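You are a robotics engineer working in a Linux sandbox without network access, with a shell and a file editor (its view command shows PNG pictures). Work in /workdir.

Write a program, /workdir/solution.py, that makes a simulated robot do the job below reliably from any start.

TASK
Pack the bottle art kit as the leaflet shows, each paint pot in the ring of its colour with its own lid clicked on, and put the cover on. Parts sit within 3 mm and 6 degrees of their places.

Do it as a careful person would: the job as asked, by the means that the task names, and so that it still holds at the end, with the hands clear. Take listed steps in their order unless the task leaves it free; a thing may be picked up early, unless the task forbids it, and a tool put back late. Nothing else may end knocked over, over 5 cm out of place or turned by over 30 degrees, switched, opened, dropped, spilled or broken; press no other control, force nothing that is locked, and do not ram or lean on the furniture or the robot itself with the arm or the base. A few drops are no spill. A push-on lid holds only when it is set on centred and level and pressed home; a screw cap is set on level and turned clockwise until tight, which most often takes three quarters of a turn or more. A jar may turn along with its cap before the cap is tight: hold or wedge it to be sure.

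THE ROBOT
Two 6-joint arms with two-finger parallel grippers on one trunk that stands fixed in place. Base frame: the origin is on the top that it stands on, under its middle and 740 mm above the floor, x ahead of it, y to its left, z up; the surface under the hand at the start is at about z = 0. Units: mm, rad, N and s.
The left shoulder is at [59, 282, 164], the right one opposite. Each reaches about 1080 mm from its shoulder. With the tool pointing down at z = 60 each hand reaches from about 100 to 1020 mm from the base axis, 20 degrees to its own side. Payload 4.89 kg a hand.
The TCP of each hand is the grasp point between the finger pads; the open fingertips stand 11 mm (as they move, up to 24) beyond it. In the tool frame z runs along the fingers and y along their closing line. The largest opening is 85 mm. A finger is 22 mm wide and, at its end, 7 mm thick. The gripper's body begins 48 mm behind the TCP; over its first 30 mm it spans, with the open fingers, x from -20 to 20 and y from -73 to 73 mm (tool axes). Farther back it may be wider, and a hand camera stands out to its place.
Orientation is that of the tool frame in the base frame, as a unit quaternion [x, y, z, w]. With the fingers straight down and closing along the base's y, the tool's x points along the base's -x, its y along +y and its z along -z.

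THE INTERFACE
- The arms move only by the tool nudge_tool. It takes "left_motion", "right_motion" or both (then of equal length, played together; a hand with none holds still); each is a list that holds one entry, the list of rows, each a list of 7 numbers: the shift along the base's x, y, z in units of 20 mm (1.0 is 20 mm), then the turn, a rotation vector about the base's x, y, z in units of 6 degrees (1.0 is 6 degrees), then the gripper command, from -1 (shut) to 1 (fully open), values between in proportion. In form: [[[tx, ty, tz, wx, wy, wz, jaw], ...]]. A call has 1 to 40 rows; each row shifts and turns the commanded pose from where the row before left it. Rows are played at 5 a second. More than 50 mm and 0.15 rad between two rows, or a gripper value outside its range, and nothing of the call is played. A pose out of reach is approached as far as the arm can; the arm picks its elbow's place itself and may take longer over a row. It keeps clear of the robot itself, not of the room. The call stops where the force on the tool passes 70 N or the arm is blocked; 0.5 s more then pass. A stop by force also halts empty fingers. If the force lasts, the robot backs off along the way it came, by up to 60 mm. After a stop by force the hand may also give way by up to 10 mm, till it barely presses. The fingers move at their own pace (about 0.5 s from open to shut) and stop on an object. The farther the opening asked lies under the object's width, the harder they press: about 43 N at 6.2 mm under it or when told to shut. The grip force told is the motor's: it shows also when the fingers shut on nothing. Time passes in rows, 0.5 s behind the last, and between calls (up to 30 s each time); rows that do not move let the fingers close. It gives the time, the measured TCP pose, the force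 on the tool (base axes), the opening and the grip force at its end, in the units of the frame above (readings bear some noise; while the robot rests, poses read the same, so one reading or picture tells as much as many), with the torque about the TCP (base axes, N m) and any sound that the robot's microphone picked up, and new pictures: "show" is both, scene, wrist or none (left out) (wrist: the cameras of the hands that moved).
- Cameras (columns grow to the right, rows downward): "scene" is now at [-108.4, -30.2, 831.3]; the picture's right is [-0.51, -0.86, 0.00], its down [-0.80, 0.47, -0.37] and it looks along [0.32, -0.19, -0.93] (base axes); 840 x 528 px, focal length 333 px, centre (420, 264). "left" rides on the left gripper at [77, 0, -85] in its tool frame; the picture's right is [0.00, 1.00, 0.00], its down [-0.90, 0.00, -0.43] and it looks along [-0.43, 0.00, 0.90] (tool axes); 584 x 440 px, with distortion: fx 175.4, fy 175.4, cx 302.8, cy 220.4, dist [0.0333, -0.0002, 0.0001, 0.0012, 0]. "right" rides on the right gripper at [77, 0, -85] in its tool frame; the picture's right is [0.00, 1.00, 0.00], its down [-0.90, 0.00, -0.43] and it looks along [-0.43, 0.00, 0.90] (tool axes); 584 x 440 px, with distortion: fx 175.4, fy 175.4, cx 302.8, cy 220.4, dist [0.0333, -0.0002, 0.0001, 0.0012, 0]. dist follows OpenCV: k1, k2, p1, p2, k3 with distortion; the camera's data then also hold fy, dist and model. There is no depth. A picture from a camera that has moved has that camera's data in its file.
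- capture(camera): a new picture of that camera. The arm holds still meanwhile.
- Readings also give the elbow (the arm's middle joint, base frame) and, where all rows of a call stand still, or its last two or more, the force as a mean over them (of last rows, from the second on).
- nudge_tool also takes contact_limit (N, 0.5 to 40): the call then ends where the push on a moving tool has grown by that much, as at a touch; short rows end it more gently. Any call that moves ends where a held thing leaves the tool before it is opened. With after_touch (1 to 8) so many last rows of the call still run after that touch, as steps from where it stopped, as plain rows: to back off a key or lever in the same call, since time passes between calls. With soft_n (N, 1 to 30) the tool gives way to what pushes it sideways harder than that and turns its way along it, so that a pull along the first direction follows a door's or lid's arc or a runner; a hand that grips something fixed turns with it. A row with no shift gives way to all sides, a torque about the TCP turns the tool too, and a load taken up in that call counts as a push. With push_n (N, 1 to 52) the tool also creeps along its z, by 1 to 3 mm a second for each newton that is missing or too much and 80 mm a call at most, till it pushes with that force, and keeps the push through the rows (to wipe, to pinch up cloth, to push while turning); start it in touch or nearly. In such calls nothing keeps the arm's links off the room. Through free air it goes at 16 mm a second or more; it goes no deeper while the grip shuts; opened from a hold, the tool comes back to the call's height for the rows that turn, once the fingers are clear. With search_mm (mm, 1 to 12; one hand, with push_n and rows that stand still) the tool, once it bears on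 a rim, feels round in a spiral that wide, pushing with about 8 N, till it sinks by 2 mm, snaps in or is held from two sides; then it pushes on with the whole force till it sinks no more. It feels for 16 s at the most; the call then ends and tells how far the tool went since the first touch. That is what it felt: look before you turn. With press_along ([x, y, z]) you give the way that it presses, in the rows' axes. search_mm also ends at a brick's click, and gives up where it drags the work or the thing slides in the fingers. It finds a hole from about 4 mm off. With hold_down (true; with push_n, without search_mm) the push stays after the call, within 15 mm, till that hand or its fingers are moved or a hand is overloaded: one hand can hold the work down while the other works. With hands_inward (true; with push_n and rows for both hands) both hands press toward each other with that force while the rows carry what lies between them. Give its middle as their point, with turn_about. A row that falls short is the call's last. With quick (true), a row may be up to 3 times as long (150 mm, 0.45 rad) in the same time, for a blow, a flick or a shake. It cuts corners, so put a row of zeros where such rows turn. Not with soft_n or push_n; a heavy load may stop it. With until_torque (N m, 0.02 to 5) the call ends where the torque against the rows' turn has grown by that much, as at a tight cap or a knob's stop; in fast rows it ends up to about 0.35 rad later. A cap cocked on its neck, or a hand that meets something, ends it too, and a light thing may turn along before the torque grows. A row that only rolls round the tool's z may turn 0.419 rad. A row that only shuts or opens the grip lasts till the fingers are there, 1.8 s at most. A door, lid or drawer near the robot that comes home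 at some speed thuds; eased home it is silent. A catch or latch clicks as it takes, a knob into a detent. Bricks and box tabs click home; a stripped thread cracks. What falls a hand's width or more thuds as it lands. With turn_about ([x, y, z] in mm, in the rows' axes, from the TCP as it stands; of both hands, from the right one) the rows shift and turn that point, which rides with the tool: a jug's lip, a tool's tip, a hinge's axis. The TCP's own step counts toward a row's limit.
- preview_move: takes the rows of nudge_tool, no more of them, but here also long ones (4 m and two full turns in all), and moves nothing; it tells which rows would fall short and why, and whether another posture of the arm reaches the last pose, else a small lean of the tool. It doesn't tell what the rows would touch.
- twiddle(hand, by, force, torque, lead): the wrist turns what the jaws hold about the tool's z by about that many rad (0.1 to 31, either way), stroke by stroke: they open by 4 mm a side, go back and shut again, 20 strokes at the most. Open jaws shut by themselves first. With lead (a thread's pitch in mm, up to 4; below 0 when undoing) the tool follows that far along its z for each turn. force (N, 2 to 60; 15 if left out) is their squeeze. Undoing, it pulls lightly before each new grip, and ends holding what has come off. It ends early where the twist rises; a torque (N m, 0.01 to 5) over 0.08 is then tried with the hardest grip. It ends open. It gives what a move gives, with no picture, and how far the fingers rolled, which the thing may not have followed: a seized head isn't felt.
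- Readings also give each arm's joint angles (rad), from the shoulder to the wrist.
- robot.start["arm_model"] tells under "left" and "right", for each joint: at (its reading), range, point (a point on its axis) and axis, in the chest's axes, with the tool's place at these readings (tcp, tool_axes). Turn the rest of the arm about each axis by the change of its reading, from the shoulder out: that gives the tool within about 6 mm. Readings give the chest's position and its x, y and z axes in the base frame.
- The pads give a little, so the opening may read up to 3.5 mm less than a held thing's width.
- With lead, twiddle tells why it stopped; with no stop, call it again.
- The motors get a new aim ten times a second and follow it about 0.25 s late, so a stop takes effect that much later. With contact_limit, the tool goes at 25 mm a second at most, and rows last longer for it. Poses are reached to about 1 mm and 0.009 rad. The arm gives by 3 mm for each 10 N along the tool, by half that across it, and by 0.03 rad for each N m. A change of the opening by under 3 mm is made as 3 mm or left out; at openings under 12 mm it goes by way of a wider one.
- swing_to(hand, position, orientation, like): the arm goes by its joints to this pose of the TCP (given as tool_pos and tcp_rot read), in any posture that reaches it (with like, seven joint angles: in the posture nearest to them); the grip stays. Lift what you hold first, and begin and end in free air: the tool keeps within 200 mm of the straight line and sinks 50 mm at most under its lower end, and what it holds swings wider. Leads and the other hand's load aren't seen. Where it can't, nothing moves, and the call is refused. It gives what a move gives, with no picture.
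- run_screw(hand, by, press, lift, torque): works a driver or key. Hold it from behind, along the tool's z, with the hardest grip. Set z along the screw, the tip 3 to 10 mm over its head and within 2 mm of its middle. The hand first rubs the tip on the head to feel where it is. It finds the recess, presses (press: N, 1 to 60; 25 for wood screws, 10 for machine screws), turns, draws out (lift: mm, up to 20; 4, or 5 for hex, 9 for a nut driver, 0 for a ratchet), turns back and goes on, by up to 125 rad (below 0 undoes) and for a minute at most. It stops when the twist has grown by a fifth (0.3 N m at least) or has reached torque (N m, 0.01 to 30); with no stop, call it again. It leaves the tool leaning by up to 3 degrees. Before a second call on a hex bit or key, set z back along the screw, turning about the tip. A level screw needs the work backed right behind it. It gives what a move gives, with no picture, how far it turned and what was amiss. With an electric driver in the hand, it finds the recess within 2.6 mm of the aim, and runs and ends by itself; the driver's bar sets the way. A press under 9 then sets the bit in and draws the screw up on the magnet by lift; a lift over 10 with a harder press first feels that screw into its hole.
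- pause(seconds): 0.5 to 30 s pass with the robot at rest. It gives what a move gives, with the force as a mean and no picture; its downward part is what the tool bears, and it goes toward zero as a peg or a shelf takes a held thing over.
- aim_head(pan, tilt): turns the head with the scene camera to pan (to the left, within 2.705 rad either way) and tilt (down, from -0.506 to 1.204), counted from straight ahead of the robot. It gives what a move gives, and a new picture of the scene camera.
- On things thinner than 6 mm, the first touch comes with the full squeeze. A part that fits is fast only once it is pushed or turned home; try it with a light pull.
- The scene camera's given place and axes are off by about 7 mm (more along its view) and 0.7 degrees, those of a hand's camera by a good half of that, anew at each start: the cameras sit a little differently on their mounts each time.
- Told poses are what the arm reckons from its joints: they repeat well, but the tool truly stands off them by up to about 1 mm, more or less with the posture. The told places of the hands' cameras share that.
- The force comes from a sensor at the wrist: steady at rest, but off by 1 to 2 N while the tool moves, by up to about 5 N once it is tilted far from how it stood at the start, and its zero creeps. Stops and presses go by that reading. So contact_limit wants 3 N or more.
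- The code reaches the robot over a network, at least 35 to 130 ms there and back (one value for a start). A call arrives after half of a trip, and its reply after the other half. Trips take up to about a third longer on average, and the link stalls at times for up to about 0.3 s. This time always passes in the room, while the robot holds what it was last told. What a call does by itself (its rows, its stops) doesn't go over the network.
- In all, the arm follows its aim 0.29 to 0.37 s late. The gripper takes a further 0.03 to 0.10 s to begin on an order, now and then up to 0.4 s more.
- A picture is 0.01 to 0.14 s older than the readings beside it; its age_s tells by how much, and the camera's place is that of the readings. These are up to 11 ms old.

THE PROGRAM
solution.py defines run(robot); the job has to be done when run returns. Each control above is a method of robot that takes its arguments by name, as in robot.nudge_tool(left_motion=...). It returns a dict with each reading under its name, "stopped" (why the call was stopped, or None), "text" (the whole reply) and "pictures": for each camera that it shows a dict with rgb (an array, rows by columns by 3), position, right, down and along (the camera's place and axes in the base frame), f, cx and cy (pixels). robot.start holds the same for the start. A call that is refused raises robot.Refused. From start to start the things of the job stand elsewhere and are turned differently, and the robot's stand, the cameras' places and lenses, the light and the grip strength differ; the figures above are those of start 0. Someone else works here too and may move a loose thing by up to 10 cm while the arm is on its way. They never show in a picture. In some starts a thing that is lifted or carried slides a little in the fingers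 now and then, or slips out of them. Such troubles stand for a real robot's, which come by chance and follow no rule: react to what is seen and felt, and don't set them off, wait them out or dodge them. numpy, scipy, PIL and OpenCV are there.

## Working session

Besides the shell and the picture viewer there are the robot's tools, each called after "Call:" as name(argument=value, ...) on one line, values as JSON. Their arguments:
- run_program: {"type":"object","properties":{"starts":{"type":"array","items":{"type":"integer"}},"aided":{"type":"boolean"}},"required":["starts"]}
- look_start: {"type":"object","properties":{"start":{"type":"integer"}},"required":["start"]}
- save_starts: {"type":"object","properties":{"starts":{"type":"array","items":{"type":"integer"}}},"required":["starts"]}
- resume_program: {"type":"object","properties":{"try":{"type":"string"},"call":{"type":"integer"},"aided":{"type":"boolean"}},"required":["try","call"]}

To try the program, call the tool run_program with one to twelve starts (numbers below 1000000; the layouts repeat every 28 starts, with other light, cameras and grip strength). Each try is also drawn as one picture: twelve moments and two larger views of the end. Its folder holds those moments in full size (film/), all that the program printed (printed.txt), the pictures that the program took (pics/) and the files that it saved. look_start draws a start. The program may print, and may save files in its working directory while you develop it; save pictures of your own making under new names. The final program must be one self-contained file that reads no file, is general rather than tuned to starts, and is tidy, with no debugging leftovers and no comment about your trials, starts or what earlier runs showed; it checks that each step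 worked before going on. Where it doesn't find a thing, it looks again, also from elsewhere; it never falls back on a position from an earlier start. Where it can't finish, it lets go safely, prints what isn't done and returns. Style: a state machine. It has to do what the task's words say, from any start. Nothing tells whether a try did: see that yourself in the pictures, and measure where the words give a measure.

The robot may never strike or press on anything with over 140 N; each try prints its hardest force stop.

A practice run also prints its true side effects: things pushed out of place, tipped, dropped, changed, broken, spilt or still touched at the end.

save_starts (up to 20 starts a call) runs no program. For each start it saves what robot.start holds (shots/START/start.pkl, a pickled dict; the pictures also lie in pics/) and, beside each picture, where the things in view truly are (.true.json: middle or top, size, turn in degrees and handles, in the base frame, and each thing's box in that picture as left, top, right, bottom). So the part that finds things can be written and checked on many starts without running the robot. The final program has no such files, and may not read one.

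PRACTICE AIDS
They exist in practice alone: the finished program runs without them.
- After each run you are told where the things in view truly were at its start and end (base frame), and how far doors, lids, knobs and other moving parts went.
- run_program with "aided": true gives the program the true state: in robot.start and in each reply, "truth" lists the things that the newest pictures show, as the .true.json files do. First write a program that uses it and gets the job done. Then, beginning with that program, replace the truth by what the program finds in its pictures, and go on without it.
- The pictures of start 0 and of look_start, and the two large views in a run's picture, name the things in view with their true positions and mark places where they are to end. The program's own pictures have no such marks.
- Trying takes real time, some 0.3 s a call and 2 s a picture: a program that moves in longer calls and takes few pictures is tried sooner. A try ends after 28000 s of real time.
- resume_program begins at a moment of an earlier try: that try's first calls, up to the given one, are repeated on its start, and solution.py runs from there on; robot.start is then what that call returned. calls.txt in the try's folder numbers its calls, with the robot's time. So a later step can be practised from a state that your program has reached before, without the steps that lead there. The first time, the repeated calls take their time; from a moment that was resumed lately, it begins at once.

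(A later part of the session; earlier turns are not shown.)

```bash
cd /workdir && cat src/p5_fit.py
```

```text
# ---------------------------------------------------------------------------
# Pictures, and fitting the outline of a known shape to their edges
# ---------------------------------------------------------------------------
class View:
    """A picture of the hand camera; `mount` is the camera's pose in the tool frame."""

    def __init__(self, picture, tool, opening, mount):
        self.image = picture['rgb'].astype(np.float32)
        self.layers = {}
        self.size = np.array(self.image.shape[1::-1])
        self.focal = np.array([picture['f'], picture.get('fy', picture['f'])])
        self.centre = np.array([picture['cx'], picture['cy']])
        self.distortion = np.array(picture.get('dist', np.zeros(5)), float)
        self.tool, self.opening = tool, opening
        self.set_mount(mount)

    def set_mount(self, mount):
        self.camera = self.tool @ mount
        self.eye = self.camera[:3, 3]
        self.free = np.zeros(self.image.shape[:2], np.uint8)
        self.free[3:-3, 3:-3] = 1
        tip, half = fingertip(self.opening), self.opening / 2
        pad = box((-11.8, half - 1, tip - 38), (11.8, half + 9, tip + 1)).corners()
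        links = np.array([(x, half + y, tip - back) for x in (-15, 15) for y, back in ((0, 25), (14, 22), (36, 46), (0, 90), (50, 90))])
        palm = box((-22, -45, -75), (24, 45, -58)).corners()
        for points in (pad, links, pad * (1, -1, 1), links * (1, -1, 1), palm):
            self.blank(carry(self.tool, points))

    def blank(self, points):
        """Marks the hull of the points as hidden."""
        points = points[(points - self.eye) @ self.camera[:3, 2] > 15]
        if len(points) > 2:
            cv2.fillConvexPoly(self.free, cv2.convexHull(np.round(self.project(points)).astype(np.int32)), 0)

    def project(self, points):
        q = (points - self.eye) @ self.camera[:3, :3]
        x, y = (q[..., i] / np.maximum(q[..., 2], 1.0) for i in (0, 1))
        r = np.minimum(x * x + y * y, 20)
        k1, k2, p1, p2, k3 = self.distortion
        gain = 1 + r * (k1 + r * (k2 + r * k3))
        return np.stack([x * gain + 2 * p1 * x * y + p2 * (r + 2 * x * x),
                         y * gain + 2 * p2 * x * y + p1 * (r + 2 * y * y)], -1) * self.focal + self.centre

    def at_height(self, pixels, z):
        """Where the rays through the pixels meet the level z."""
        matrix = np.array([[self.focal[0], 0, self.centre[0]], [0, self.focal[1], self.centre[1]], [0, 0, 1]])
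        flat = cv2.undistortPointsIter(np.array(pixels, float).reshape(-1, 1, 2), matrix, self.distortion,
                                       None, None, (cv2.TERM_CRITERIA_COUNT, 20, 0))[:, 0]
        rays = np.column_stack([flat, np.ones(len(flat))]) @ self.camera[:3, :3].T
        return self.eye + rays * (z - self.eye[2]) / np.minimum(rays[:, 2:], -1e-3)

    def lookup(self, layer, pixels):
        index = np.clip(np.round(pixels), 0, self.size - 1).astype(int)
        return layer[index[..., 1], index[..., 0]]

    def sees(self, points, solids=()):
        """Which of the points are in the picture and not behind the hand or one of the solids."""
        seen = self.lookup(self.free, self.project(points)) > 0
        if len(solids) and seen.any():
            rays = points[:, None] + unit(self.eye - points)[:, None] * RAY_STEPS[:, None]
            middle = points.mean(0)
            reach = np.linalg.norm(rays - middle, axis=-1).max()
            for solid in solids:
                if solid.distance(middle) < reach:
                    seen &= solid.distance(rays).min(1) > 1.0
        return seen

    def find_edges(self, pixels, normals, reach):
        """Offset along each normal of the clearest edge within reach, and that edge's contrast."""
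        offsets = np.arange(-reach - 2, reach + 2.01, 0.25)
        across = pixels[:, None] + normals[:, None] * offsets[:, None]
        sideways = normals[:, None, ::-1] * (1, -1)
        profile = sum(cv2.remap(self.image, (across + k * sideways).astype(np.float32), None, cv2.INTER_CUBIC,
                                borderMode=cv2.BORDER_REPLICATE) for k in (-0.9, 0, 0.9)) / 3
        slope = 4 * np.linalg.norm(gaussian_filter1d(profile, 2.0, axis=1, order=1), axis=2)
        left, middle, right = slope[:, 7:-9], slope[:, 8:-8], slope[:, 9:-7]
        offsets = offsets[8:-8]
        merit = np.sqrt(middle) * np.exp(-(offsets / reach) ** 2) * ((middle >= left) & (middle > right))
        rows, best = np.arange(len(pixels)), merit.argmax(1)
        left, middle, right = left[rows, best], middle[rows, best], right[rows, best]
        fine = 0.125 * (left - right) / np.minimum(left - 2 * middle + right, -1e-6)
        return offsets[best] + np.clip(fine, -0.2, 0.2), np.where(merit[rows, best] > 0, middle, 0)


def told_mount(picture, tool):
    axes = np.column_stack([picture['right'], picture['down'], picture['along']])
    return inverse(tool) @ shift(picture['position']) @ turn(Rotation.from_matrix(axes).as_rotvec())


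RAY_STEPS = np.array([3.0, 6, 10, 15, 21, 28, 36, 46, 58, 72, 88])


class Lines:
    """Edges that show from wherever one looks down on them: points, directions along them, weights."""

    def __init__(self, points, tangents, weights):
        self.points, self.tangents, self.weights = points, tangents, weights

    def outline(self, eye):
        return self.points, self.tangents, self.weights


def lines_of(*loops):
    """Lines from closed polygons, each given as (corners, spacing, weight)."""
    points, tangents, weights = [], [], []
    for corners, spacing, weight in loops:
        for a, b in zip(corners, np.roll(corners, -1, 0)):
            count = max(int(np.linalg.norm(b - a) / spacing), 1)
            points += [a + (b - a) * (k + 0.5) / count for k in range(count)]
            tangents += [unit(b - a)] * count
            weights += [weight] * count
    return Lines(np.array(points), np.array(tangents), np.array(weights))


def rectangle(half_x, half_y, z=0.0, centre=(0, 0)):
    return np.array([(centre[0] + i * half_x, centre[1] + j * half_y, z) for i, j in ((1, 1), (-1, 1), (-1, -1), (1, -1))])


class Mesh:
    """A shape lofted along z through sections (z, radius or (half x, half y, squareness), paint up to the next)."""

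    def __init__(self, sections, inner=(), frame=np.eye(4), around=40, crease=0.0, borders=1.0, hoops=1.0):
        angle = (np.arange(around) + 0.5) * 2 * np.pi / around
        rings, paints, sharp = [], [], []
        for (z0, size0, paint), (z1, size1, _) in zip(sections, sections[1:]):
            a, b = (np.array([z, *(size if np.ndim(size) else (size, size, 2))], float) for z, size in ((z0, size0), (z1, size1)))
            count = int(np.abs(b - a)[:3].max() / 3.5) + 1
            rings += [a + (b - a) * k / count for k in range(count)]
            paints += [paint] * count
        z, half_x, half_y, power = np.array(rings + [b]).T[..., None]
        scale = (np.abs(np.cos(angle)) ** power + np.abs(np.sin(angle)) ** power) ** (-1 / power)
        grid = carry(frame, np.stack([half_x * scale * np.cos(angle), half_y * scale * np.sin(angle), z + 0 * angle], -1))
        turned = np.roll(grid, -1, 1)
        vector_area = np.cross(turned[1:] - grid[:-1], grid[1:] - turned[:-1]).reshape(-1, 3) / 2
        self.centres = ((grid[:-1] + grid[1:] + turned[:-1] + turned[1:]) / 4).reshape(-1, 3)
        self.normals, self.areas = unit(vector_area), np.linalg.norm(vector_area, axis=1)
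        self.paints = np.repeat(paints, around)
        face = np.arange(len(self.centres)).reshape(-1, around)
        self.first = np.r_[face[:-1].ravel(), face.ravel()]
        self.second = np.r_[face[1:].ravel(), np.roll(face, -1, 1).ravel()]
        starts = np.vstack([grid[1:-1].reshape(-1, 3), turned[:-1].reshape(-1, 3)])
        ends = np.vstack([turned[1:-1].reshape(-1, 3), turned[1:].reshape(-1, 3)])
        self.points, self.tangents = (starts + ends) / 2, unit(ends - starts)
        self.lengths = np.linalg.norm(ends - starts, axis=1)
        bend = (self.normals[self.first] * self.normals[self.second]).sum(1)
        self.convex = ((self.centres[self.second] - self.centres[self.first]) * self.normals[self.first]).sum(1) < 1e-6
        self.painted = (self.paints[self.first] != self.paints[self.second]) * borders
        self.creased = (bend < 0.5) & self.convex
        self.weights = self.lengths / 2.2 * ((self.paints[self.first] != 'metal') | (self.paints[self.second] != 'metal'))
        self.weights[:face[1:].size] *= hoops
        self.inner, self.crease = inner, crease

    def patches(self, eye):
        """Points on the visible faces with their paints, and points just outside the silhouette."""
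        facing = (self.normals * unit(eye - self.centres)).sum(1)
        shown = np.cumsum(self.areas * np.maximum(facing, 0))
        faces = np.searchsorted(shown, (np.arange(90) + 0.5) / 90 * shown[-1])
        faces = faces[self.unhidden(self.centres[faces], eye)]
        rim = np.cumsum(self.lengths * (facing[self.first] * facing[self.second] < 0) * self.convex)
        edges = np.searchsorted(rim, (np.arange(40) + 0.5) / 40 * rim[-1])
        outward = unit(np.cross(self.tangents[edges], eye - self.points[edges]))
        outward *= np.sign((outward * (self.normals[self.first[edges]] + self.normals[self.second[edges]])).sum(1))[:, None]
        halo = self.points[edges] + 3.5 * outward
        return self.centres[faces], self.paints[faces], halo[self.misses(halo, eye)]

    def misses(self, points, eye):
        """Which lines of sight through the points pass the shape by."""
        rays = points[:, None] + unit(eye - points)[:, None] * np.arange(-30, 31, 4.0)[:, None]
        return np.all([solid.distance(rays).min(1) > 1 for solid in self.inner] + [np.ones(len(points), bool)], 0)

    def outline(self, eye):
        """The edges that show from `eye` (in the shape's frame): silhouette, borders of paint and creases."""
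        facing = (self.normals * unit(eye - self.centres)).sum(1)
        a, b = facing[self.first], facing[self.second]
        inside = np.minimum(a, b) > 0.15
        rim = (a * b < 0) & self.convex
        rim[rim] = self.unhidden(self.points[rim], eye, -1)
        weights = self.weights * np.maximum.reduce([rim, inside * self.painted, self.crease * (inside & self.creased)])
        chosen = np.flatnonzero(weights > 0.02)
        chosen = chosen[self.unhidden(self.points[chosen], eye)]
        return self.points[chosen], self.tangents[chosen], weights[chosen]

    def unhidden(self, points, eye, way=1):
        """Which of the points on the shape have no other part of it in front (or with way=-1, behind)."""
        rays = points[:, None] + way * unit(eye - points)[:, None] * RAY_STEPS[1:8, None]
        return np.all([solid.distance(rays).min(1) > -0.5 for solid in self.inner] + [np.ones(len(points), bool)], 0)


class Compound:
    def __init__(self, *shapes):
        self.shapes = shapes

    def outline(self, eye):
        return [np.concatenate(column) for column in zip(*(shape.outline(eye) for shape in self.shapes))]


class Sighting:
    """A shape's outline matched with the edges in one view."""

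    def __init__(self, view, shape, pose, reach, hiders=()):
        points, tangents, weights = shape.outline(carry(inverse(pose), view.eye))
        points, tangents = carry(pose, points), tangents @ pose[:3, :3].T
        seen = view.sees(points, hiders) if len(points) else np.zeros(0, bool)
        self.share = weights[seen].sum() / max(weights.sum(), 1e-9)
        self.points, self.tangents, self.weights = points[seen], tangents[seen], weights[seen]
        self.misses = self.contrast = np.zeros(0)
        self.slopes = np.zeros((0, 3))
        if seen.any():
            pixels = view.project(self.points)
            jacobian = np.stack([view.project(self.points + 0.1 * axis) - pixels for axis in np.eye(3)], -1) / 0.1
            along = np.einsum('nij,nj->ni', jacobian, self.tangents)
            normals = unit(along)[:, ::-1] * (1, -1)
            self.weights = self.weights * np.minimum(np.linalg.norm(along, axis=1), 1.2)
            self.misses, self.contrast = view.find_edges(pixels, normals, reach)
            self.slopes = np.einsum('ni,nij->nj', normals, jacobian)
        self.trust = self.weights * self.contrast ** 2 / (self.contrast ** 2 + 8.0 ** 2)

    def rows(self, frame):
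        """How the misses shrink with a small shift and turn of the shape in the given frame."""
        return np.hstack([self.slopes @ frame[:3, :3], np.cross(self.points - frame[:3, 3], self.slopes) @ frame[:3, :3]])


def traced(view, shape, pose, hiders):
    """A held shape's outline, laid on the edges that this view shows. Those across the pads count most: they move if it slides."""
    seen = Sighting(view, shape, pose, 1.5, hiders)
    clear = (seen.contrast > 6) & (np.abs(seen.misses) < 1.3)
    points = seen.points + seen.slopes * (seen.misses / np.maximum((seen.slopes ** 2).sum(1), 1e-6))[:, None]
    weights = seen.weights * np.clip(2 * np.abs(seen.tangents @ view.tool[:3, 1]), 0.12, 1)
    return Lines(carry(inverse(pose), points[clear]), seen.tangents[clear] @ pose[:3, :3], weights[clear])


def edge_match(view, shape, pose, offsets):
    """The share of the shape's outline that lies on edges, with the pose shifted by each of the offsets."""
    points, tangents, weights = shape.outline(carry(inverse(pose), view.eye))
    points = carry(pose, points) + offsets[:, None]
    pixels = view.project(points)
    normals = unit(view.project(points + 0.1 * tangents @ pose[:3, :3].T) - pixels)[..., ::-1] * (1, -1)
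    sides = [cv2.remap(view.image, (pixels + side * normals).astype(np.float32), None, cv2.INTER_LINEAR) for side in (-1, 1)]
    contrast = np.linalg.norm(sides[0] - sides[1], axis=-1) * view.lookup(view.free, pixels)
    return (contrast / (contrast + 20)) @ weights / weights.sum()


def motion(change):
    return shift(change[:3]) @ turn(change[3:])


def moved(frame, change):
    return frame @ motion(change) @ inverse(frame)


def solve(rows, misses, trust, change, spread, softness):
    """One robust least-squares step; `change` is held to zero within `spread`."""
    step = np.zeros(len(change))
    for _ in range(4):
        weights = trust / (1 + ((misses - rows @ step) / softness) ** 2)
        normal = rows.T @ (weights[:, None] * rows) + np.diag(spread ** -2.0)
        step = np.linalg.solve(normal, rows.T @ (weights * misses) - change / spread ** 2)
    return step, normal


class Fit:
    """The pose near `guess` at which the shape's outline lies best on the edges in the views.

    spread: how far off the guess may be along (mm) and about (degrees) the axes of `frame`.
    support: the share of the visible outline that lies on an edge; length: how much of it is visible.
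    """

    def __init__(self, shape, guess, views, frame, spread, hiders=(), reaches=(4, 3, 2, 1.5, 1.5)):
        spread = np.array(spread, float) * (1, 1, 1, DEG, DEG, DEG)
        self.change, self.pose = np.zeros(6), guess
        for reach in reaches:
            sightings = [Sighting(view, shape, self.pose, reach, hiders) for view in views]
            rows = np.vstack([sighting.rows(shift(self.change[:3] @ frame[:3, :3].T) @ frame) for sighting in sightings])
            misses, trust, weights, contrast = (np.concatenate([getattr(sighting, name) for sighting in sightings])
                                                for name in ('misses', 'trust', 'weights', 'contrast'))
            step, normal = solve(rows, misses, trust, self.change, spread, 0.3 * reach)
            self.change = self.change + step
            self.pose = moved(frame, self.change) @ guess
        self.length = weights.sum()
        self.share = max(sighting.share for sighting in sightings)
        self.support = weights[(np.abs(misses - rows @ step) < 0.7) & (contrast > 3.5)].sum() / max(self.length, 1e-9)
        self.covariance = np.linalg.inv(normal)
        self.error = np.sqrt(np.diag(self.covariance))


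# How the things look. The paint 'own' is the part's colour.
RING_RADIUS = 20.5
CASE_LINES = lines_of(*[(circle(RING_RADIUS / np.cos(np.pi / 48), 0, 48, well), 9, 1.0) for well in WELLS.values()],
                      (circle(13.9, 0, 32, DAUBER_HOLE), 9, 0.3), (rectangle(24.35, 47.25, 0, POCKET), 4, 0.3),
                      (rectangle(120, 75), 4, 0.4))
BOARD_LINES = lines_of((rectangle(*BOARD.half[:2], BOARD_TOP, BOARD.pose[:2, 3]), 10, 1.0))
BOARD_LINES.weights[BOARD_LINES.points[:, 0] > -1] = 0.3        # the far edge runs along the leaflet's foot
ALONG_X = shift(0, 0, 9.5) @ turn(90 * DEG * Y)
POT_SECTIONS = [(0, 0, 'white'), (0, 12.5, 'white'), (3.6, 13.9, 'own'), (19.5, 13.9, 'white'), (21, 13.9, 'white'), (23.2, 12.2, 'white'),
                (27.4, 12.6, 'white'), (29.9, 11.2, 'white'), (29.9, 10.25, 'own'), (29.9, 0, None)]
POT.mesh = Mesh(POT_SECTIONS, POT.solids)
WHITE_POT_MESH = Mesh(POT_SECTIONS, POT.solids, borders=0.0)
LID.mesh = Mesh([(0, 0, 'own'), (0, 15.2, 'own'), (10.3, 15.6, 'own'), (10.4, 0, None)], crease=0.3)
DAUBER.mesh = Mesh([(0, 0, 'sponge'), (0, 12.5, 'sponge'), (18.2, 12.5, 'wood'), (18.2, 6.85, 'wood'), (37.5, 6.85, 'wood'), (37.5, 0, None)],
                   DAUBER.solids, crease=0.4)
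BRUSH.mesh = Mesh([(-80, 0, 'own'), (-80, 2.8, 'own'), (-73, 5, 'own'), (40.7, 5, 'metal'), (60, 2, 'metal'), (60, 0, None)], around=20, hoops=3.0)
BOTTLE.mesh = Mesh([(-46.4, 0, 'own'), (-46.4, (8, 19.1, 4), 'own'), (-44, (9, 21.7, 4), 'own'), (10, (9, 23, 4), 'own'), (16, (9, 21.7, 4), 'own'),
                    (20, (8.7, 18.3, 3.5), 'own'), (23, (8.6, 12, 2.5), 'own'), (24, 9.5, 'own'), (34, 7.7, 'own'), (45, 6.8, 'own'), (45, 0, None)],
                   [box((-45, -19, 1.5), (19, 19, 17.5)), rod((19, 0, 9.5), (44, 0, 9.5), 6.5)], ALONG_X)
COVER.mesh = Mesh([(-28.8, 0, 'handle'), (-28.8, (9.5, 7.65, 12), 'handle'), (28.8, (9.5, 7.65, 12), 'handle'), (28.8, 0, None)],
                  frame=shift(0, 0, 52.1) @ ALONG_X)
COVER_OUTLINE = Compound(COVER.mesh, lines_of((rectangle(123.5, 78.5, 50.7), 5, 0.3)))


def outline_of(part):
    if part.kind is COVER:
        return COVER_OUTLINE
    return WHITE_POT_MESH if (part.kind, part.colour) == (POT, 'white') else part.kind.mesh
```

```bash
cd /workdir && cat src/p6_find.py
```

```text
# ---------------------------------------------------------------------------
# Finding things by their colours
# ---------------------------------------------------------------------------
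BOARD_COLOUR = np.array([180.0, 155.0, 125.0])
HUES = {'red': (12, 0.35, 0.65), 'purple': (66, 0.25, 0.5), 'blue': (134, 0.25, 0.5),       # angle and chroma ramp
        'green': (221, 0.25, 0.5), 'yellow': (277, 0.5, 0.85), 'orange': (321, 0.45, 0.7)}


def ramp(values, low, high):
    return np.clip((values - low) / (high - low), 0, 1)


def add_layers(view, balance):
    """For each paint, how well each pixel agrees with it (0 to 1)."""
    rgb = cv2.GaussianBlur(view.image, (0, 0), 0.7) * balance + 8
    red, blue = np.log(rgb[..., 0] / rgb[..., 1]), np.log(rgb[..., 2] / rgb[..., 1])
    chroma, angle, warmth = np.hypot(red, blue), np.arctan2(blue, red) / DEG, red - blue

    def against_surroundings(level):
        small = cv2.resize(np.clip(level, 0, 255).astype(np.uint8), None, fx=0.25, fy=0.25, interpolation=cv2.INTER_AREA)
        hidden = cv2.resize(view.free, small.shape[::-1], interpolation=cv2.INTER_NEAREST) == 0
        small[hidden] = np.median(small[~hidden])
        return level / np.maximum(cv2.resize(cv2.medianBlur(small, 29), level.shape[::-1]), 1)

    light, pale = against_surroundings(rgb.max(2)), against_surroundings(rgb.min(2))
    layers = {name: ramp(np.abs((angle - hue + 180) % 360 - 180), 28, 16) * ramp(chroma, low, high)
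              for name, (hue, low, high) in HUES.items()}
    neutral = ramp(chroma, 0.3, 0.15)
    layers['white'] = ramp(pale, 1.05, 1.35) * neutral
    layers['black'] = ramp(light, 0.62, 0.42) * ramp(chroma, 0.35, 0.2)
    layers['sponge'] = ramp(light, 0.8, 0.6) * ramp(light, 0.2, 0.32) * ramp(warmth, 0.38, 0.22) * ramp(chroma, 0.4, 0.3)
    layers['wood'] = ramp(warmth, 0.12, 0.25) * ramp(chroma, 0.55, 0.4) * ramp(np.abs((angle - 305 + 180) % 360 - 180), 40, 25)
    layers['handle'] = ramp(light, 0.92, 0.72) * ramp(red, 0.12, 0.22) * ramp(chroma, 0.7, 0.5) * ramp(blue, 0.1, 0)
    layers['metal'] = ramp(warmth, 0.36, 0.2) * ramp(chroma, 0.4, 0.3)
    view.layers = {name: layer.astype(np.float16) for name, layer in layers.items()}


def colour_balance(views):
    """Gains that give the board its usual colour; most of the table in front of the robot is board."""
    points = np.array([(x, y, BOARD_TOP) for x in range(200, 480, 12) for y in range(-420, 220, 12)], float)
    colours = np.vstack([view.lookup(view.image, view.project(points[view.sees(points)])) for view in views]) + 1
    warmth = np.log(colours[:, 0] / colours[:, 2])
    board = colours[(warmth > np.percentile(warmth, 45)) & (warmth < np.percentile(warmth, 90))]
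    gains = BOARD_COLOUR / np.median(board, 0)
    return (gains / gains[1]).astype(np.float32)


def find_board(views):
    points = []
    for view in views:
        solid = cv2.erode(((view.layers['wood'] > 0.6) * view.free).astype(np.uint8), np.ones((5, 5)))
        rows, columns = np.nonzero(solid[::4, ::4])
        spots = view.at_height(4 * np.column_stack([columns, rows]), BOARD_TOP) if len(rows) else np.zeros((0, 3))
        points.append(spots[np.linalg.norm(spots[:, :2] - view.eye[:2], axis=1) < 260])
    points = np.vstack(points)
    best = None
    for yaw in np.arange(-8, 8.1, 1) * DEG:
        local = carry(turn(-yaw * Z), points)
        cells = np.histogram2d(local[:, 0], local[:, 1], (np.arange(0, 700, 4), np.arange(-800, 640, 4)))[0] > 0
        filled = cv2.boxFilter(cv2.dilate(cells.astype(np.float32), np.ones((3, 3))), -1, (215, 85), borderType=cv2.BORDER_CONSTANT)
        filled = cv2.GaussianBlur(filled, (0, 0), 2)
        i, j = np.unravel_index(filled.argmax(), filled.shape)
        if best is None or filled.max() > best[0]:
            best = filled.max(), turn(yaw * Z) @ shift(4 * i + 2 + BOARD.half[0], 4 * j - 798, 0)
    return fit_board(best[1], views) if best[0] > 0.4 else None


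def fit_board(guess, views):
    return Fit(BOARD_LINES, guess, views, guess @ BOARD.pose, (20, 20, 0.01, 0.01, 0.01, 3), reaches=(12, 9, 6, 4, 3, 2, 2)).pose


def find_leaflet(board, views):
    """How far to the left of the board's middle the leaflet stands: its paper is warmer in colour than the table."""
    steps, tints = np.arange(-400, 401, 4.0), []
    for y in steps:
        points = carry(board @ LEAFLET_LEAN, [(0, y, up) for up in range(30, 90, 6)])
        colours = np.vstack([view.lookup(view.image, view.project(points[view.sees(points)]))
                             for view in views if np.linalg.norm(view.eye - points[0]) < 380] + [np.zeros((1, 3))]) + 5
        tints.append(np.median(np.log(colours[:, 0] / colours[:, 1])))
    tints = np.clip(tints, *np.percentile(tints, (20, 70)))
    return steps[np.convolve(tints - tints.mean(), np.ones(int(LEAFLET_WIDTH / 4) + 1), 'same').argmax()]


def own_paint(thing):
    return {DAUBER: 'sponge', COVER: 'handle', CASE: 'yellow'}.get(thing.kind, thing.colour)


def colour_match(thing, view, pose, offsets):
    """How well the view's colours bear out the thing at the pose, shifted by each of the offsets."""
    def mean(paint, points):
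        if not len(points):
            return 0.0
        pixels = view.project(carry(pose, points) + offsets[:, None])
        seen = view.lookup(view.free, pixels)
        return (view.lookup(view.layers[paint], pixels) * seen).sum(1, float) / np.maximum(seen.sum(1), 0.5 * len(points))

    if thing.kind is CASE:
        return sum(mean(colour, circle(17.8, 0, 20, well)) - mean(colour, circle(24, 0, 20, well))
                   for colour, well in WELLS.items()) / len(WELLS)
    points, paints, halo = thing.kind.mesh.patches(carry(inverse(pose), view.eye))
    own = own_paint(thing)
    mine = np.isin(paints, ('own', own))
    score = mean(own, points[mine]) - mean(own, halo)
    if mine.all():
        return score
    other = paints[~mine][0]
    return 0.75 * score + 0.25 * mean(other, points[~mine]) - 0.35 * mean(own, points[~mine])


def attitudes(kind):
    """The ways in which a thing of this kind may rest, and the point of it at the middle of its own colour."""
    def around(count, tilt=0, span=2 * np.pi):
        return [turn(k * span / count * Z) @ turn(tilt * DEG * Y) for k in range(count)]
    return {POT: (around(1) + around(16, 90), (0, 0, 16)), LID: (around(1) + around(4, 28), (0, 0, 8)),
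            DAUBER: (around(1) + around(12, 100), (0, 0, 8)), BRUSH: (around(60, 90), (0, 0, -19)),
            BOTTLE: (around(24), (-8, 0, 12)), COVER: (around(12, span=np.pi), (0, 0, 67)),
            CASE: (around(60), (*WELLS['yellow'], 0))}[kind]


def resting(world, kind, pose):
    """The pose, raised or lowered so that the thing stands on what is under its middle."""
    if kind in (CASE, COVER):
        level = BOARD_TOP
    else:
        level = world.ground(carry(pose, kind.middle[None]))[0]
        level += RACK_HEIGHT * (kind is BRUSH and level == BOARD_TOP)
        if kind is LID and tilt_of(pose) > 0.2:
            level = 0.0
    return raised(pose, level - carry(pose, kind.skin)[:, 2].min())


def hiders_of(world, seen):
    """What may stand between the camera and a thing. The cover is clear but for its handle, and the case's cradles hide its foam."""
    solids = [solid for thing in world.things() if thing is not seen for solid in thing.solids()[thing.kind is COVER:]]
    return solids + (seen.solids()[2:] if seen.kind is CASE else [])


def best_views(world, thing, views, place, count=4):
    """The views that show the place best."""
    solids = ROBOT_BODY + world.fixtures + world.part(COVER, 'clear').solids()[:thing.kind is not COVER]
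    around = circle(10, 0, 6) + place
    rated = []
    for view in views:
        steepness = unit(view.eye - place)[2]
        if steepness > 0.55 and view.sees(around).all():
            ray = np.linspace(place + 12 * unit(view.eye - place), view.eye, 24)
            if min(solid.distance(ray).min() for solid in solids) > 0:
                rated.append((steepness / np.linalg.norm(view.eye - place), view))
    return [view for _, view in sorted(rated, key=lambda item: -item[0])[:count]]


def proposals(world, thing, views):
    """Free places where patches of the thing's own colour show, the likeliest first."""
    paint, height = own_paint(thing), {CASE: 30, COVER: 76, BRUSH: 24}.get(thing.kind, 20)
    spots, nearby = [np.zeros((0, 3))], []
    for view in views:
        mask = ((view.layers[paint] > 0.45) * view.free).astype(np.uint8)
        nearby.append(cv2.dilate(view.layers[paint].astype(np.float32), np.ones((11, 11))))
        _, _, stats, centres = cv2.connectedComponentsWithStats(cv2.morphologyEx(mask, cv2.MORPH_CLOSE, np.ones((3, 3))))
        keep = np.flatnonzero((stats[1:, 4] > 14) & (stats[1:, 4] < 12000)) + 1
        if len(keep):
            places = view.at_height(centres[keep[np.argsort(-stats[keep, 4])]], height)
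            spots.append(places[np.linalg.norm(places[:, :2] - view.eye[:2], axis=1) < 300])
    spots = np.vstack(spots)
    if not len(spots):
        return []
    taken = [(solid, -8) for solid in world.fixtures + ROBOT_BODY]
    taken += [(solid, -1) for other in world.things() if other not in (thing, world.case) for solid in other.solids()]
    spots = spots[np.all([solid.distance(spots) > limit for solid, limit in taken] + [WORK_AREA.at(world.board).distance(spots) < 0], 0)]
    weights = np.array([view.sees(spots) * unit(view.eye - spots)[:, 2] ** 3 for view in views])
    votes = np.array([view.lookup(layer, view.project(spots)) for view, layer in zip(views, nearby)])
    chosen = []
    for place in spots[np.argsort(-(votes * weights).sum(0) / (weights.sum(0) + 0.1))]:
        if all(np.linalg.norm(place - other) > 12 for other in chosen):
            chosen.append(place)
    return chosen[:100]


def grid(half, step):
    steps = np.arange(-half, half + 0.01, step)
    return np.array([(x, y, 0.0) for x in steps for y in steps])


def slide_to_match(thing, views, poses, offsets):
    """The best of the poses and offsets by colour, as (score, pose)."""
    scores = np.array([np.mean([colour_match(thing, view, pose, offsets) for view in views], 0) for pose in poses])
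    i, j = np.unravel_index(scores.argmax(), scores.shape)
    return scores[i, j], shift(offsets[j]) @ poses[i]


def turned_about_middle(kind, pose, angles):
    middle = shift(carry(pose, kind.middle))
    return [moved(middle, np.r_[0, 0, 0, 0, 0, angle * DEG]) @ pose for angle in angles]


def candidates(world, thing, views):
    """Poses at which the views' colours may show the thing, as (score, pose, views), best first."""
    kind = thing.kind
    turns, anchor = attitudes(kind)
    found = []
    for place in proposals(world, thing, views):
        shown = best_views(world, thing, views, place)
        if shown:
            poses = [resting(world, kind, shift(place) @ attitude @ shift(-np.array(anchor))) for attitude in turns]
            offsets = np.vstack([grid(12, 3) - height * Z for height in ((0, RACK_HEIGHT) if kind is BRUSH else (0,))])
            matches = [slide_to_match(thing, shown[:3], [pose], offsets) for pose in poses]
            for score, pose in sorted(matches, key=lambda match: -match[0])[:1 + 3 * (kind in (POT, BOTTLE))] + matches[:1]:
                if score > 0.12:
                    step = 360 / len(turns) / 3
                    angles = (0,) if kind.round and tilt_of(pose) < 0.6 else (-step, 0, step)
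                    showing = best_views(world, thing, views, carry(pose, anchor)) or shown
                    nearby = turned_about_middle(kind, pose if kind is BRUSH else resting(world, kind, pose), angles)
                    found.append((*slide_to_match(thing, showing, nearby, grid(3, 1.5)), showing))
    distinct = []
    for score, pose, shown in sorted(found, key=lambda item: -item[0]):
        if all(np.abs(pose - other)[:3, :3].max() > 0.4 or gap(pose, other) > 5 for _, other, _ in distinct):
            distinct.append((score, pose, shown))
    return distinct


def fit_resting(world, part, pose, views, slack=3.0):
    """Fits a part that lies about; it counts as standing flat unless the edges tell otherwise."""
    kind, hiders = part.kind, hiders_of(world, part)
    frame = shift(carry(pose, kind.middle))
    lean = {LID: 15, COVER: 2, BRUSH: 2, BOTTLE: 4}.get(kind, 6)
    fit = Fit(outline_of(part), pose, views, frame, (slack, slack, 3, lean, lean, 6), hiders, (4, 3, 3, 2, 2, 1.5, 1.5))
    if kind is not BRUSH and tilt_of(fit.pose) < 50 * DEG:
        frame = shift(carry(fit.pose, kind.middle))
        level = resting(world, kind, frame @ swing(fit.pose[:3, 2], Z) @ inverse(frame) @ fit.pose)
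        flat = Fit(outline_of(part), level, views, frame, (slack, slack, 0.4, 0.01, 0.01, 6 * (not kind.round) + 0.01), hiders)
        if flat.support > fit.support - (0.03 if kind is COVER else 0.08):
            return flat
    return fit


def collides(world, part, pose):
    """Whether the part, at this pose, would reach into another thing."""
    core = carry(pose, part.kind.middle + 0.6 * (part.kind.skin - part.kind.middle))
    return any(solid.distance(core).min() < 0 for thing in world.things() if thing is not part
               for solid in thing.solids()[:2 if thing.kind is CASE else None])


def fit_seated(world, part, pose, views):
    """Fits a part that sits in a seat of the case, where it has little play sideways."""
    frame = shift(carry(pose, part.kind.middle)) @ turn(rotvec_of(world.case.pose))
    spread = {BRUSH: (3, 0.7, 0.7, 0.01, 1, 1), BOTTLE: (1, 1, 2, 2, 1.5, 1.5), COVER: (1.5, 1.5, 2, 1, 1, 1)}.get(part.kind, (0.5, 0.5, 2, 1, 1, 0.01))
    return Fit(outline_of(part), pose, views, frame, spread, hiders_of(world, part))


def seats(world, part):
    """The seats of the case in which the part may have come to sit."""
    if part.kind is POT:
        return [world.case.pose @ shift(*well, -WELL_DEPTH) for colour, well in WELLS.items() if not world.part(POT, colour).packed]
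    return [world.case.pose @ part.place] if part.kind is not LID or world.part(POT, part.colour).packed else []


def identify(world, parts, views):
    """Gives those of the parts that the views show their poses; the big ones first, as they rule places out."""
    for kinds in ((COVER,), (BOTTLE, BRUSH), (POT, LID), (DAUBER,)):
        offers = []
        for part in (part for part in parts if part.kind in kinds):
            fits = [(fit_resting(world, part, pose, shown), shown, False)
                    for _, pose, shown in candidates(world, part, views)[:24 if part.colour == 'white' else 8]]
            for seat in seats(world, part) if world.surveyed else ():
                shown = best_views(world, part, views, carry(seat, part.kind.middle) + 10 * Z)
                fits += [(fit_seated(world, part, seat, shown), shown, True)] if shown else []
            offers += [(slide_to_match(part, shown, [fit.pose], grid(0, 1))[0] + 0.2 * seated, fit.support, part, fit.pose, seated)
                       for fit, shown, seated in fits]
        world.offers += offers  #DBG
        for colour, support, part, pose, seated in sorted(offers, key=lambda offer: -offer[0] - 1.5 * offer[1]):
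            if part.pose is None and colour > 0.2 and support > 0.5 + 0.15 * seated and (seated or not collides(world, part, pose)):
                part.pose = pose
                LOG('found', str(part), colour, support, part.middle(), 'tilt', tilt_of(pose) / DEG, seated, TRUE(part))  #DBG


def sight_case(world, view, guess):
    """The case as one view shows it, where the guess may be off by a finger's width; None if it is not borne out."""
    offsets = np.vstack([grid(18, 2) + z * Z for z in range(-15, 16, 3)])
    rocked = [moved(shift(guess[:3, 3]), np.r_[0, 0, 0, 0, angle * DEG, 0]) @ guess for angle in (-4, 0, 4)]
    pose = slide_to_match(world.case, [view], rocked, offsets)[1]
    fit = Fit(CASE_LINES, pose, [view], pose, (4, 4, 6, 3, 3, 3), hiders_of(world, world.case), (3, 3, 2.5, 2.5, 2, 2, 1.5, 1.5))
    return fit if fit.support > 0.7 else None


def calibrate(world, told, close_views, far_views):
    """How the camera truly sits on the hand, and the case's pose, from views of the case with the hand turned.

    None if too few of the views show the case clearly.
    """
    guess, sights = world.case.pose, []
    for view, slack in [(view, 0.15) for view in close_views] + [(view, 0.8) for view in far_views]:
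        fit = view.sees(carry(guess, [(*well, 0) for well in WELLS.values()])).sum() >= 4 and sight_case(world, view, guess)
        if fit:
            noise = fit.covariance + np.diag(np.array([slack] * 3 + [0.1 * DEG] * 3) ** 2)
            sights.append((view, fit.pose, np.linalg.cholesky(np.linalg.inv(noise)).T))
    if sum(view in close_views for view, _, _ in sights) < 3:
        return None
    foot = np.array([(x, y, -FOAM_TOP) for x in np.linspace(-126, 126, 9) for y in np.linspace(-81, 81, 82)])
    on_board = world.ground(carry(sights[0][1], foot), with_case=False) > 0

    def misfit(change):
        mount, case = told @ motion(change[:6]), guess @ motion(change[6:])
        errors = [inverse(case) @ view.tool @ mount @ inverse(view.camera) @ pose for view, pose, _ in sights]
        sunk = np.percentile(carry(case, foot[on_board])[:, 2] - BOARD_TOP, 50 if tilt_of(case) < 1.2 * DEG else 0)
        return np.concatenate([change[:6] / ([5.0] * 3 + [0.4 * DEG] * 3), [sunk / 0.3]]
                              + [weigh @ np.r_[error[:3, 3], rotvec_of(error)] for error, (_, _, weigh) in zip(errors, sights)])

    change = least_squares(misfit, np.zeros(12), loss='soft_l1', f_scale=2, x_scale=[1, 1, 1, DEG, DEG, DEG] * 2).x
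    LOG('calibrated', len(sights), change[:3], change[3:6] / DEG, np.abs(misfit(change)).max())  #DBG
    return told @ motion(change[:6]), guess @ motion(change[6:])


# ---------------------------------------------------------------------------
# Keeping track of things that have been found
# ---------------------------------------------------------------------------
def track_case(world, view, covered=False):
    """Brings the case's pose up to date; tells whether the view bears it out. Through the cover its edges are faint."""
    case, least = world.case, 0.5 if covered else 0.65
    fit = Fit(CASE_LINES, case.pose, [view], case.pose, (1.5, 1.5, 1, 1, 1, 1), hiders_of(world, case), (2.5, 2, 1.5, 1.5))
    if fit.support < least + 0.15:
        farther = sight_case(world, view, case.pose)
        fit = farther if farther and farther.support > fit.support + 0.05 else fit
    LOG('  case', fit.support, fit.length, (lambda d: np.r_[d[:3, 3], rotvec_of(d) / DEG])(inverse(case.pose) @ fit.pose))  #DBG
    if fit.support > least:
        world.set_case(fit.pose)
    return fit.support > least


def refit(world, part, view):
    """A loose part's pose as one more view shows it, as (borne out, fit)."""
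    pose = slide_to_match(part, [view], [part.pose], grid(6, 1.5))[1]
    frame = shift(part.middle())
    lean = 0.01 if tilt_of(part.pose) < 0.5 * DEG else 1.5
    spread = (2.5, 2.5, 0.4 + lean / 3, lean, lean, 0.01 if part.kind.round and tilt_of(part.pose) < 0.5 * DEG else 3)
    fits = [Fit(outline_of(part), guess, [view], frame, spread, hiders_of(world, part)) for guess in (part.pose, pose)]
    fit = fits[1] if fits[1].support > fits[0].support + 0.03 else fits[0]
    skin, ray = carry(fit.pose, part.kind.skin), view.eye - carry(fit.pose, part.kind.middle)
    sunk = world.ground(skin, with_case=False).min() - skin[:, 2].min()
    fit.pose = raised(fit.pose, max(sunk, 0), ray / ray[2])
    colour = slide_to_match(part, [view], [fit.pose], grid(0, 1))[0]
    return fit.support + colour / 2 > 0.62, fit


SWINGS = [0] + [sign * angle for angle in (4, 9, 15, 22, 29, 36, 44) for sign in (1, -1)]      # degrees, of a part between the pads


class Hold:
    """How a part sits in the hand: its pose in the tool frame, and its outline as the camera saw it there."""

    def __init__(self, world, part, view, guess):
        self.world, self.part = world, part
        self.pads = shift(0, 0, fingertip(part.kind.width) - 6)
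        hiders = hiders_of(world, part)
        fit = Fit(outline_of(part), view.tool @ guess, [view], view.tool @ self.pads, (0.5, 0.15, 0.35, 0.2, 0.4, 0.4), hiders, (2.5, 2, 1.5, 1.5))
        self.pose = inverse(view.tool) @ fit.pose
        self.outline = traced(view, outline_of(part), fit.pose, hiders)
        if len(self.outline.points) < 15:
            self.pose, self.outline = guess, outline_of(part)
        self.first_pose = self.pose
        LOG('  hold', fit.support, fit.length, fit.change * (1, 1, 1, 57, 57, 57))  #DBG

    def has_slid(self):
        change = inverse(self.pads) @ self.pose @ inverse(self.first_pose) @ self.pads
        return np.linalg.norm(change[:3, 3]) > 1.6 or angle_of(change) > 5 * DEG

    def measure(self, view, seated):
        """Follows the part if it has slid or swung between the pads; tells whether the view shows it."""
        part, frame, pose = self.part, view.tool @ self.pads, view.tool @ self.pose
        hiders = hiders_of(self.world, part)
        firm = slid = Fit(self.outline, pose, [view], frame, (0.3, 0.2, 0.3, 0.1, 0.3, 0.3), hiders, (1.5, 1.5))
        if firm.support < (0.5 if seated else 0.75):
            slides = np.array([x * frame[:3, 0] + z * frame[:3, 2] for x in range(-14, 15) for z in range(-8, 13)])
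            swung = [moved(frame, np.r_[0, 0, 0, 0, angle * DEG, 0]) @ pose for angle in SWINGS]
            scores = np.array([edge_match(view, self.outline, each, slides) + 0.3 * colour_match(part, view, each, slides) for each in swung])
            guesses = [shift(slides[row.argmax()]) @ each for row, each in zip(scores, swung)]
            guesses = [pose, guesses[0]] + [guesses[i] for i in np.argsort(-scores.max(1))[:2] if i]
            fits = [Fit(self.outline, guess, [view], frame, (2, 0.2, 2, 0.2, 2, 0.6), hiders, (2.5, 2, 1.5, 1.5)) for guess in guesses]
            slid = max(fits, key=lambda fit: fit.support - 0.004 * angle_of(fit.pose @ inverse(pose)) / DEG)
        self.dbg = firm, slid  #DBG
        LOG('  held', firm.support, firm.length, '| loose', slid.support, (lambda d: np.r_[d[:3, 3], rotvec_of(d) / DEG])(inverse(frame) @ slid.pose @ inverse(pose) @ frame), 'SLID' * int(slid.support > firm.support + 0.2))  #DBG
        if slid.support > firm.support + 0.2:
            self.pose = inverse(view.tool) @ slid.pose
        return max(firm.support, slid.support) > 0.4
```

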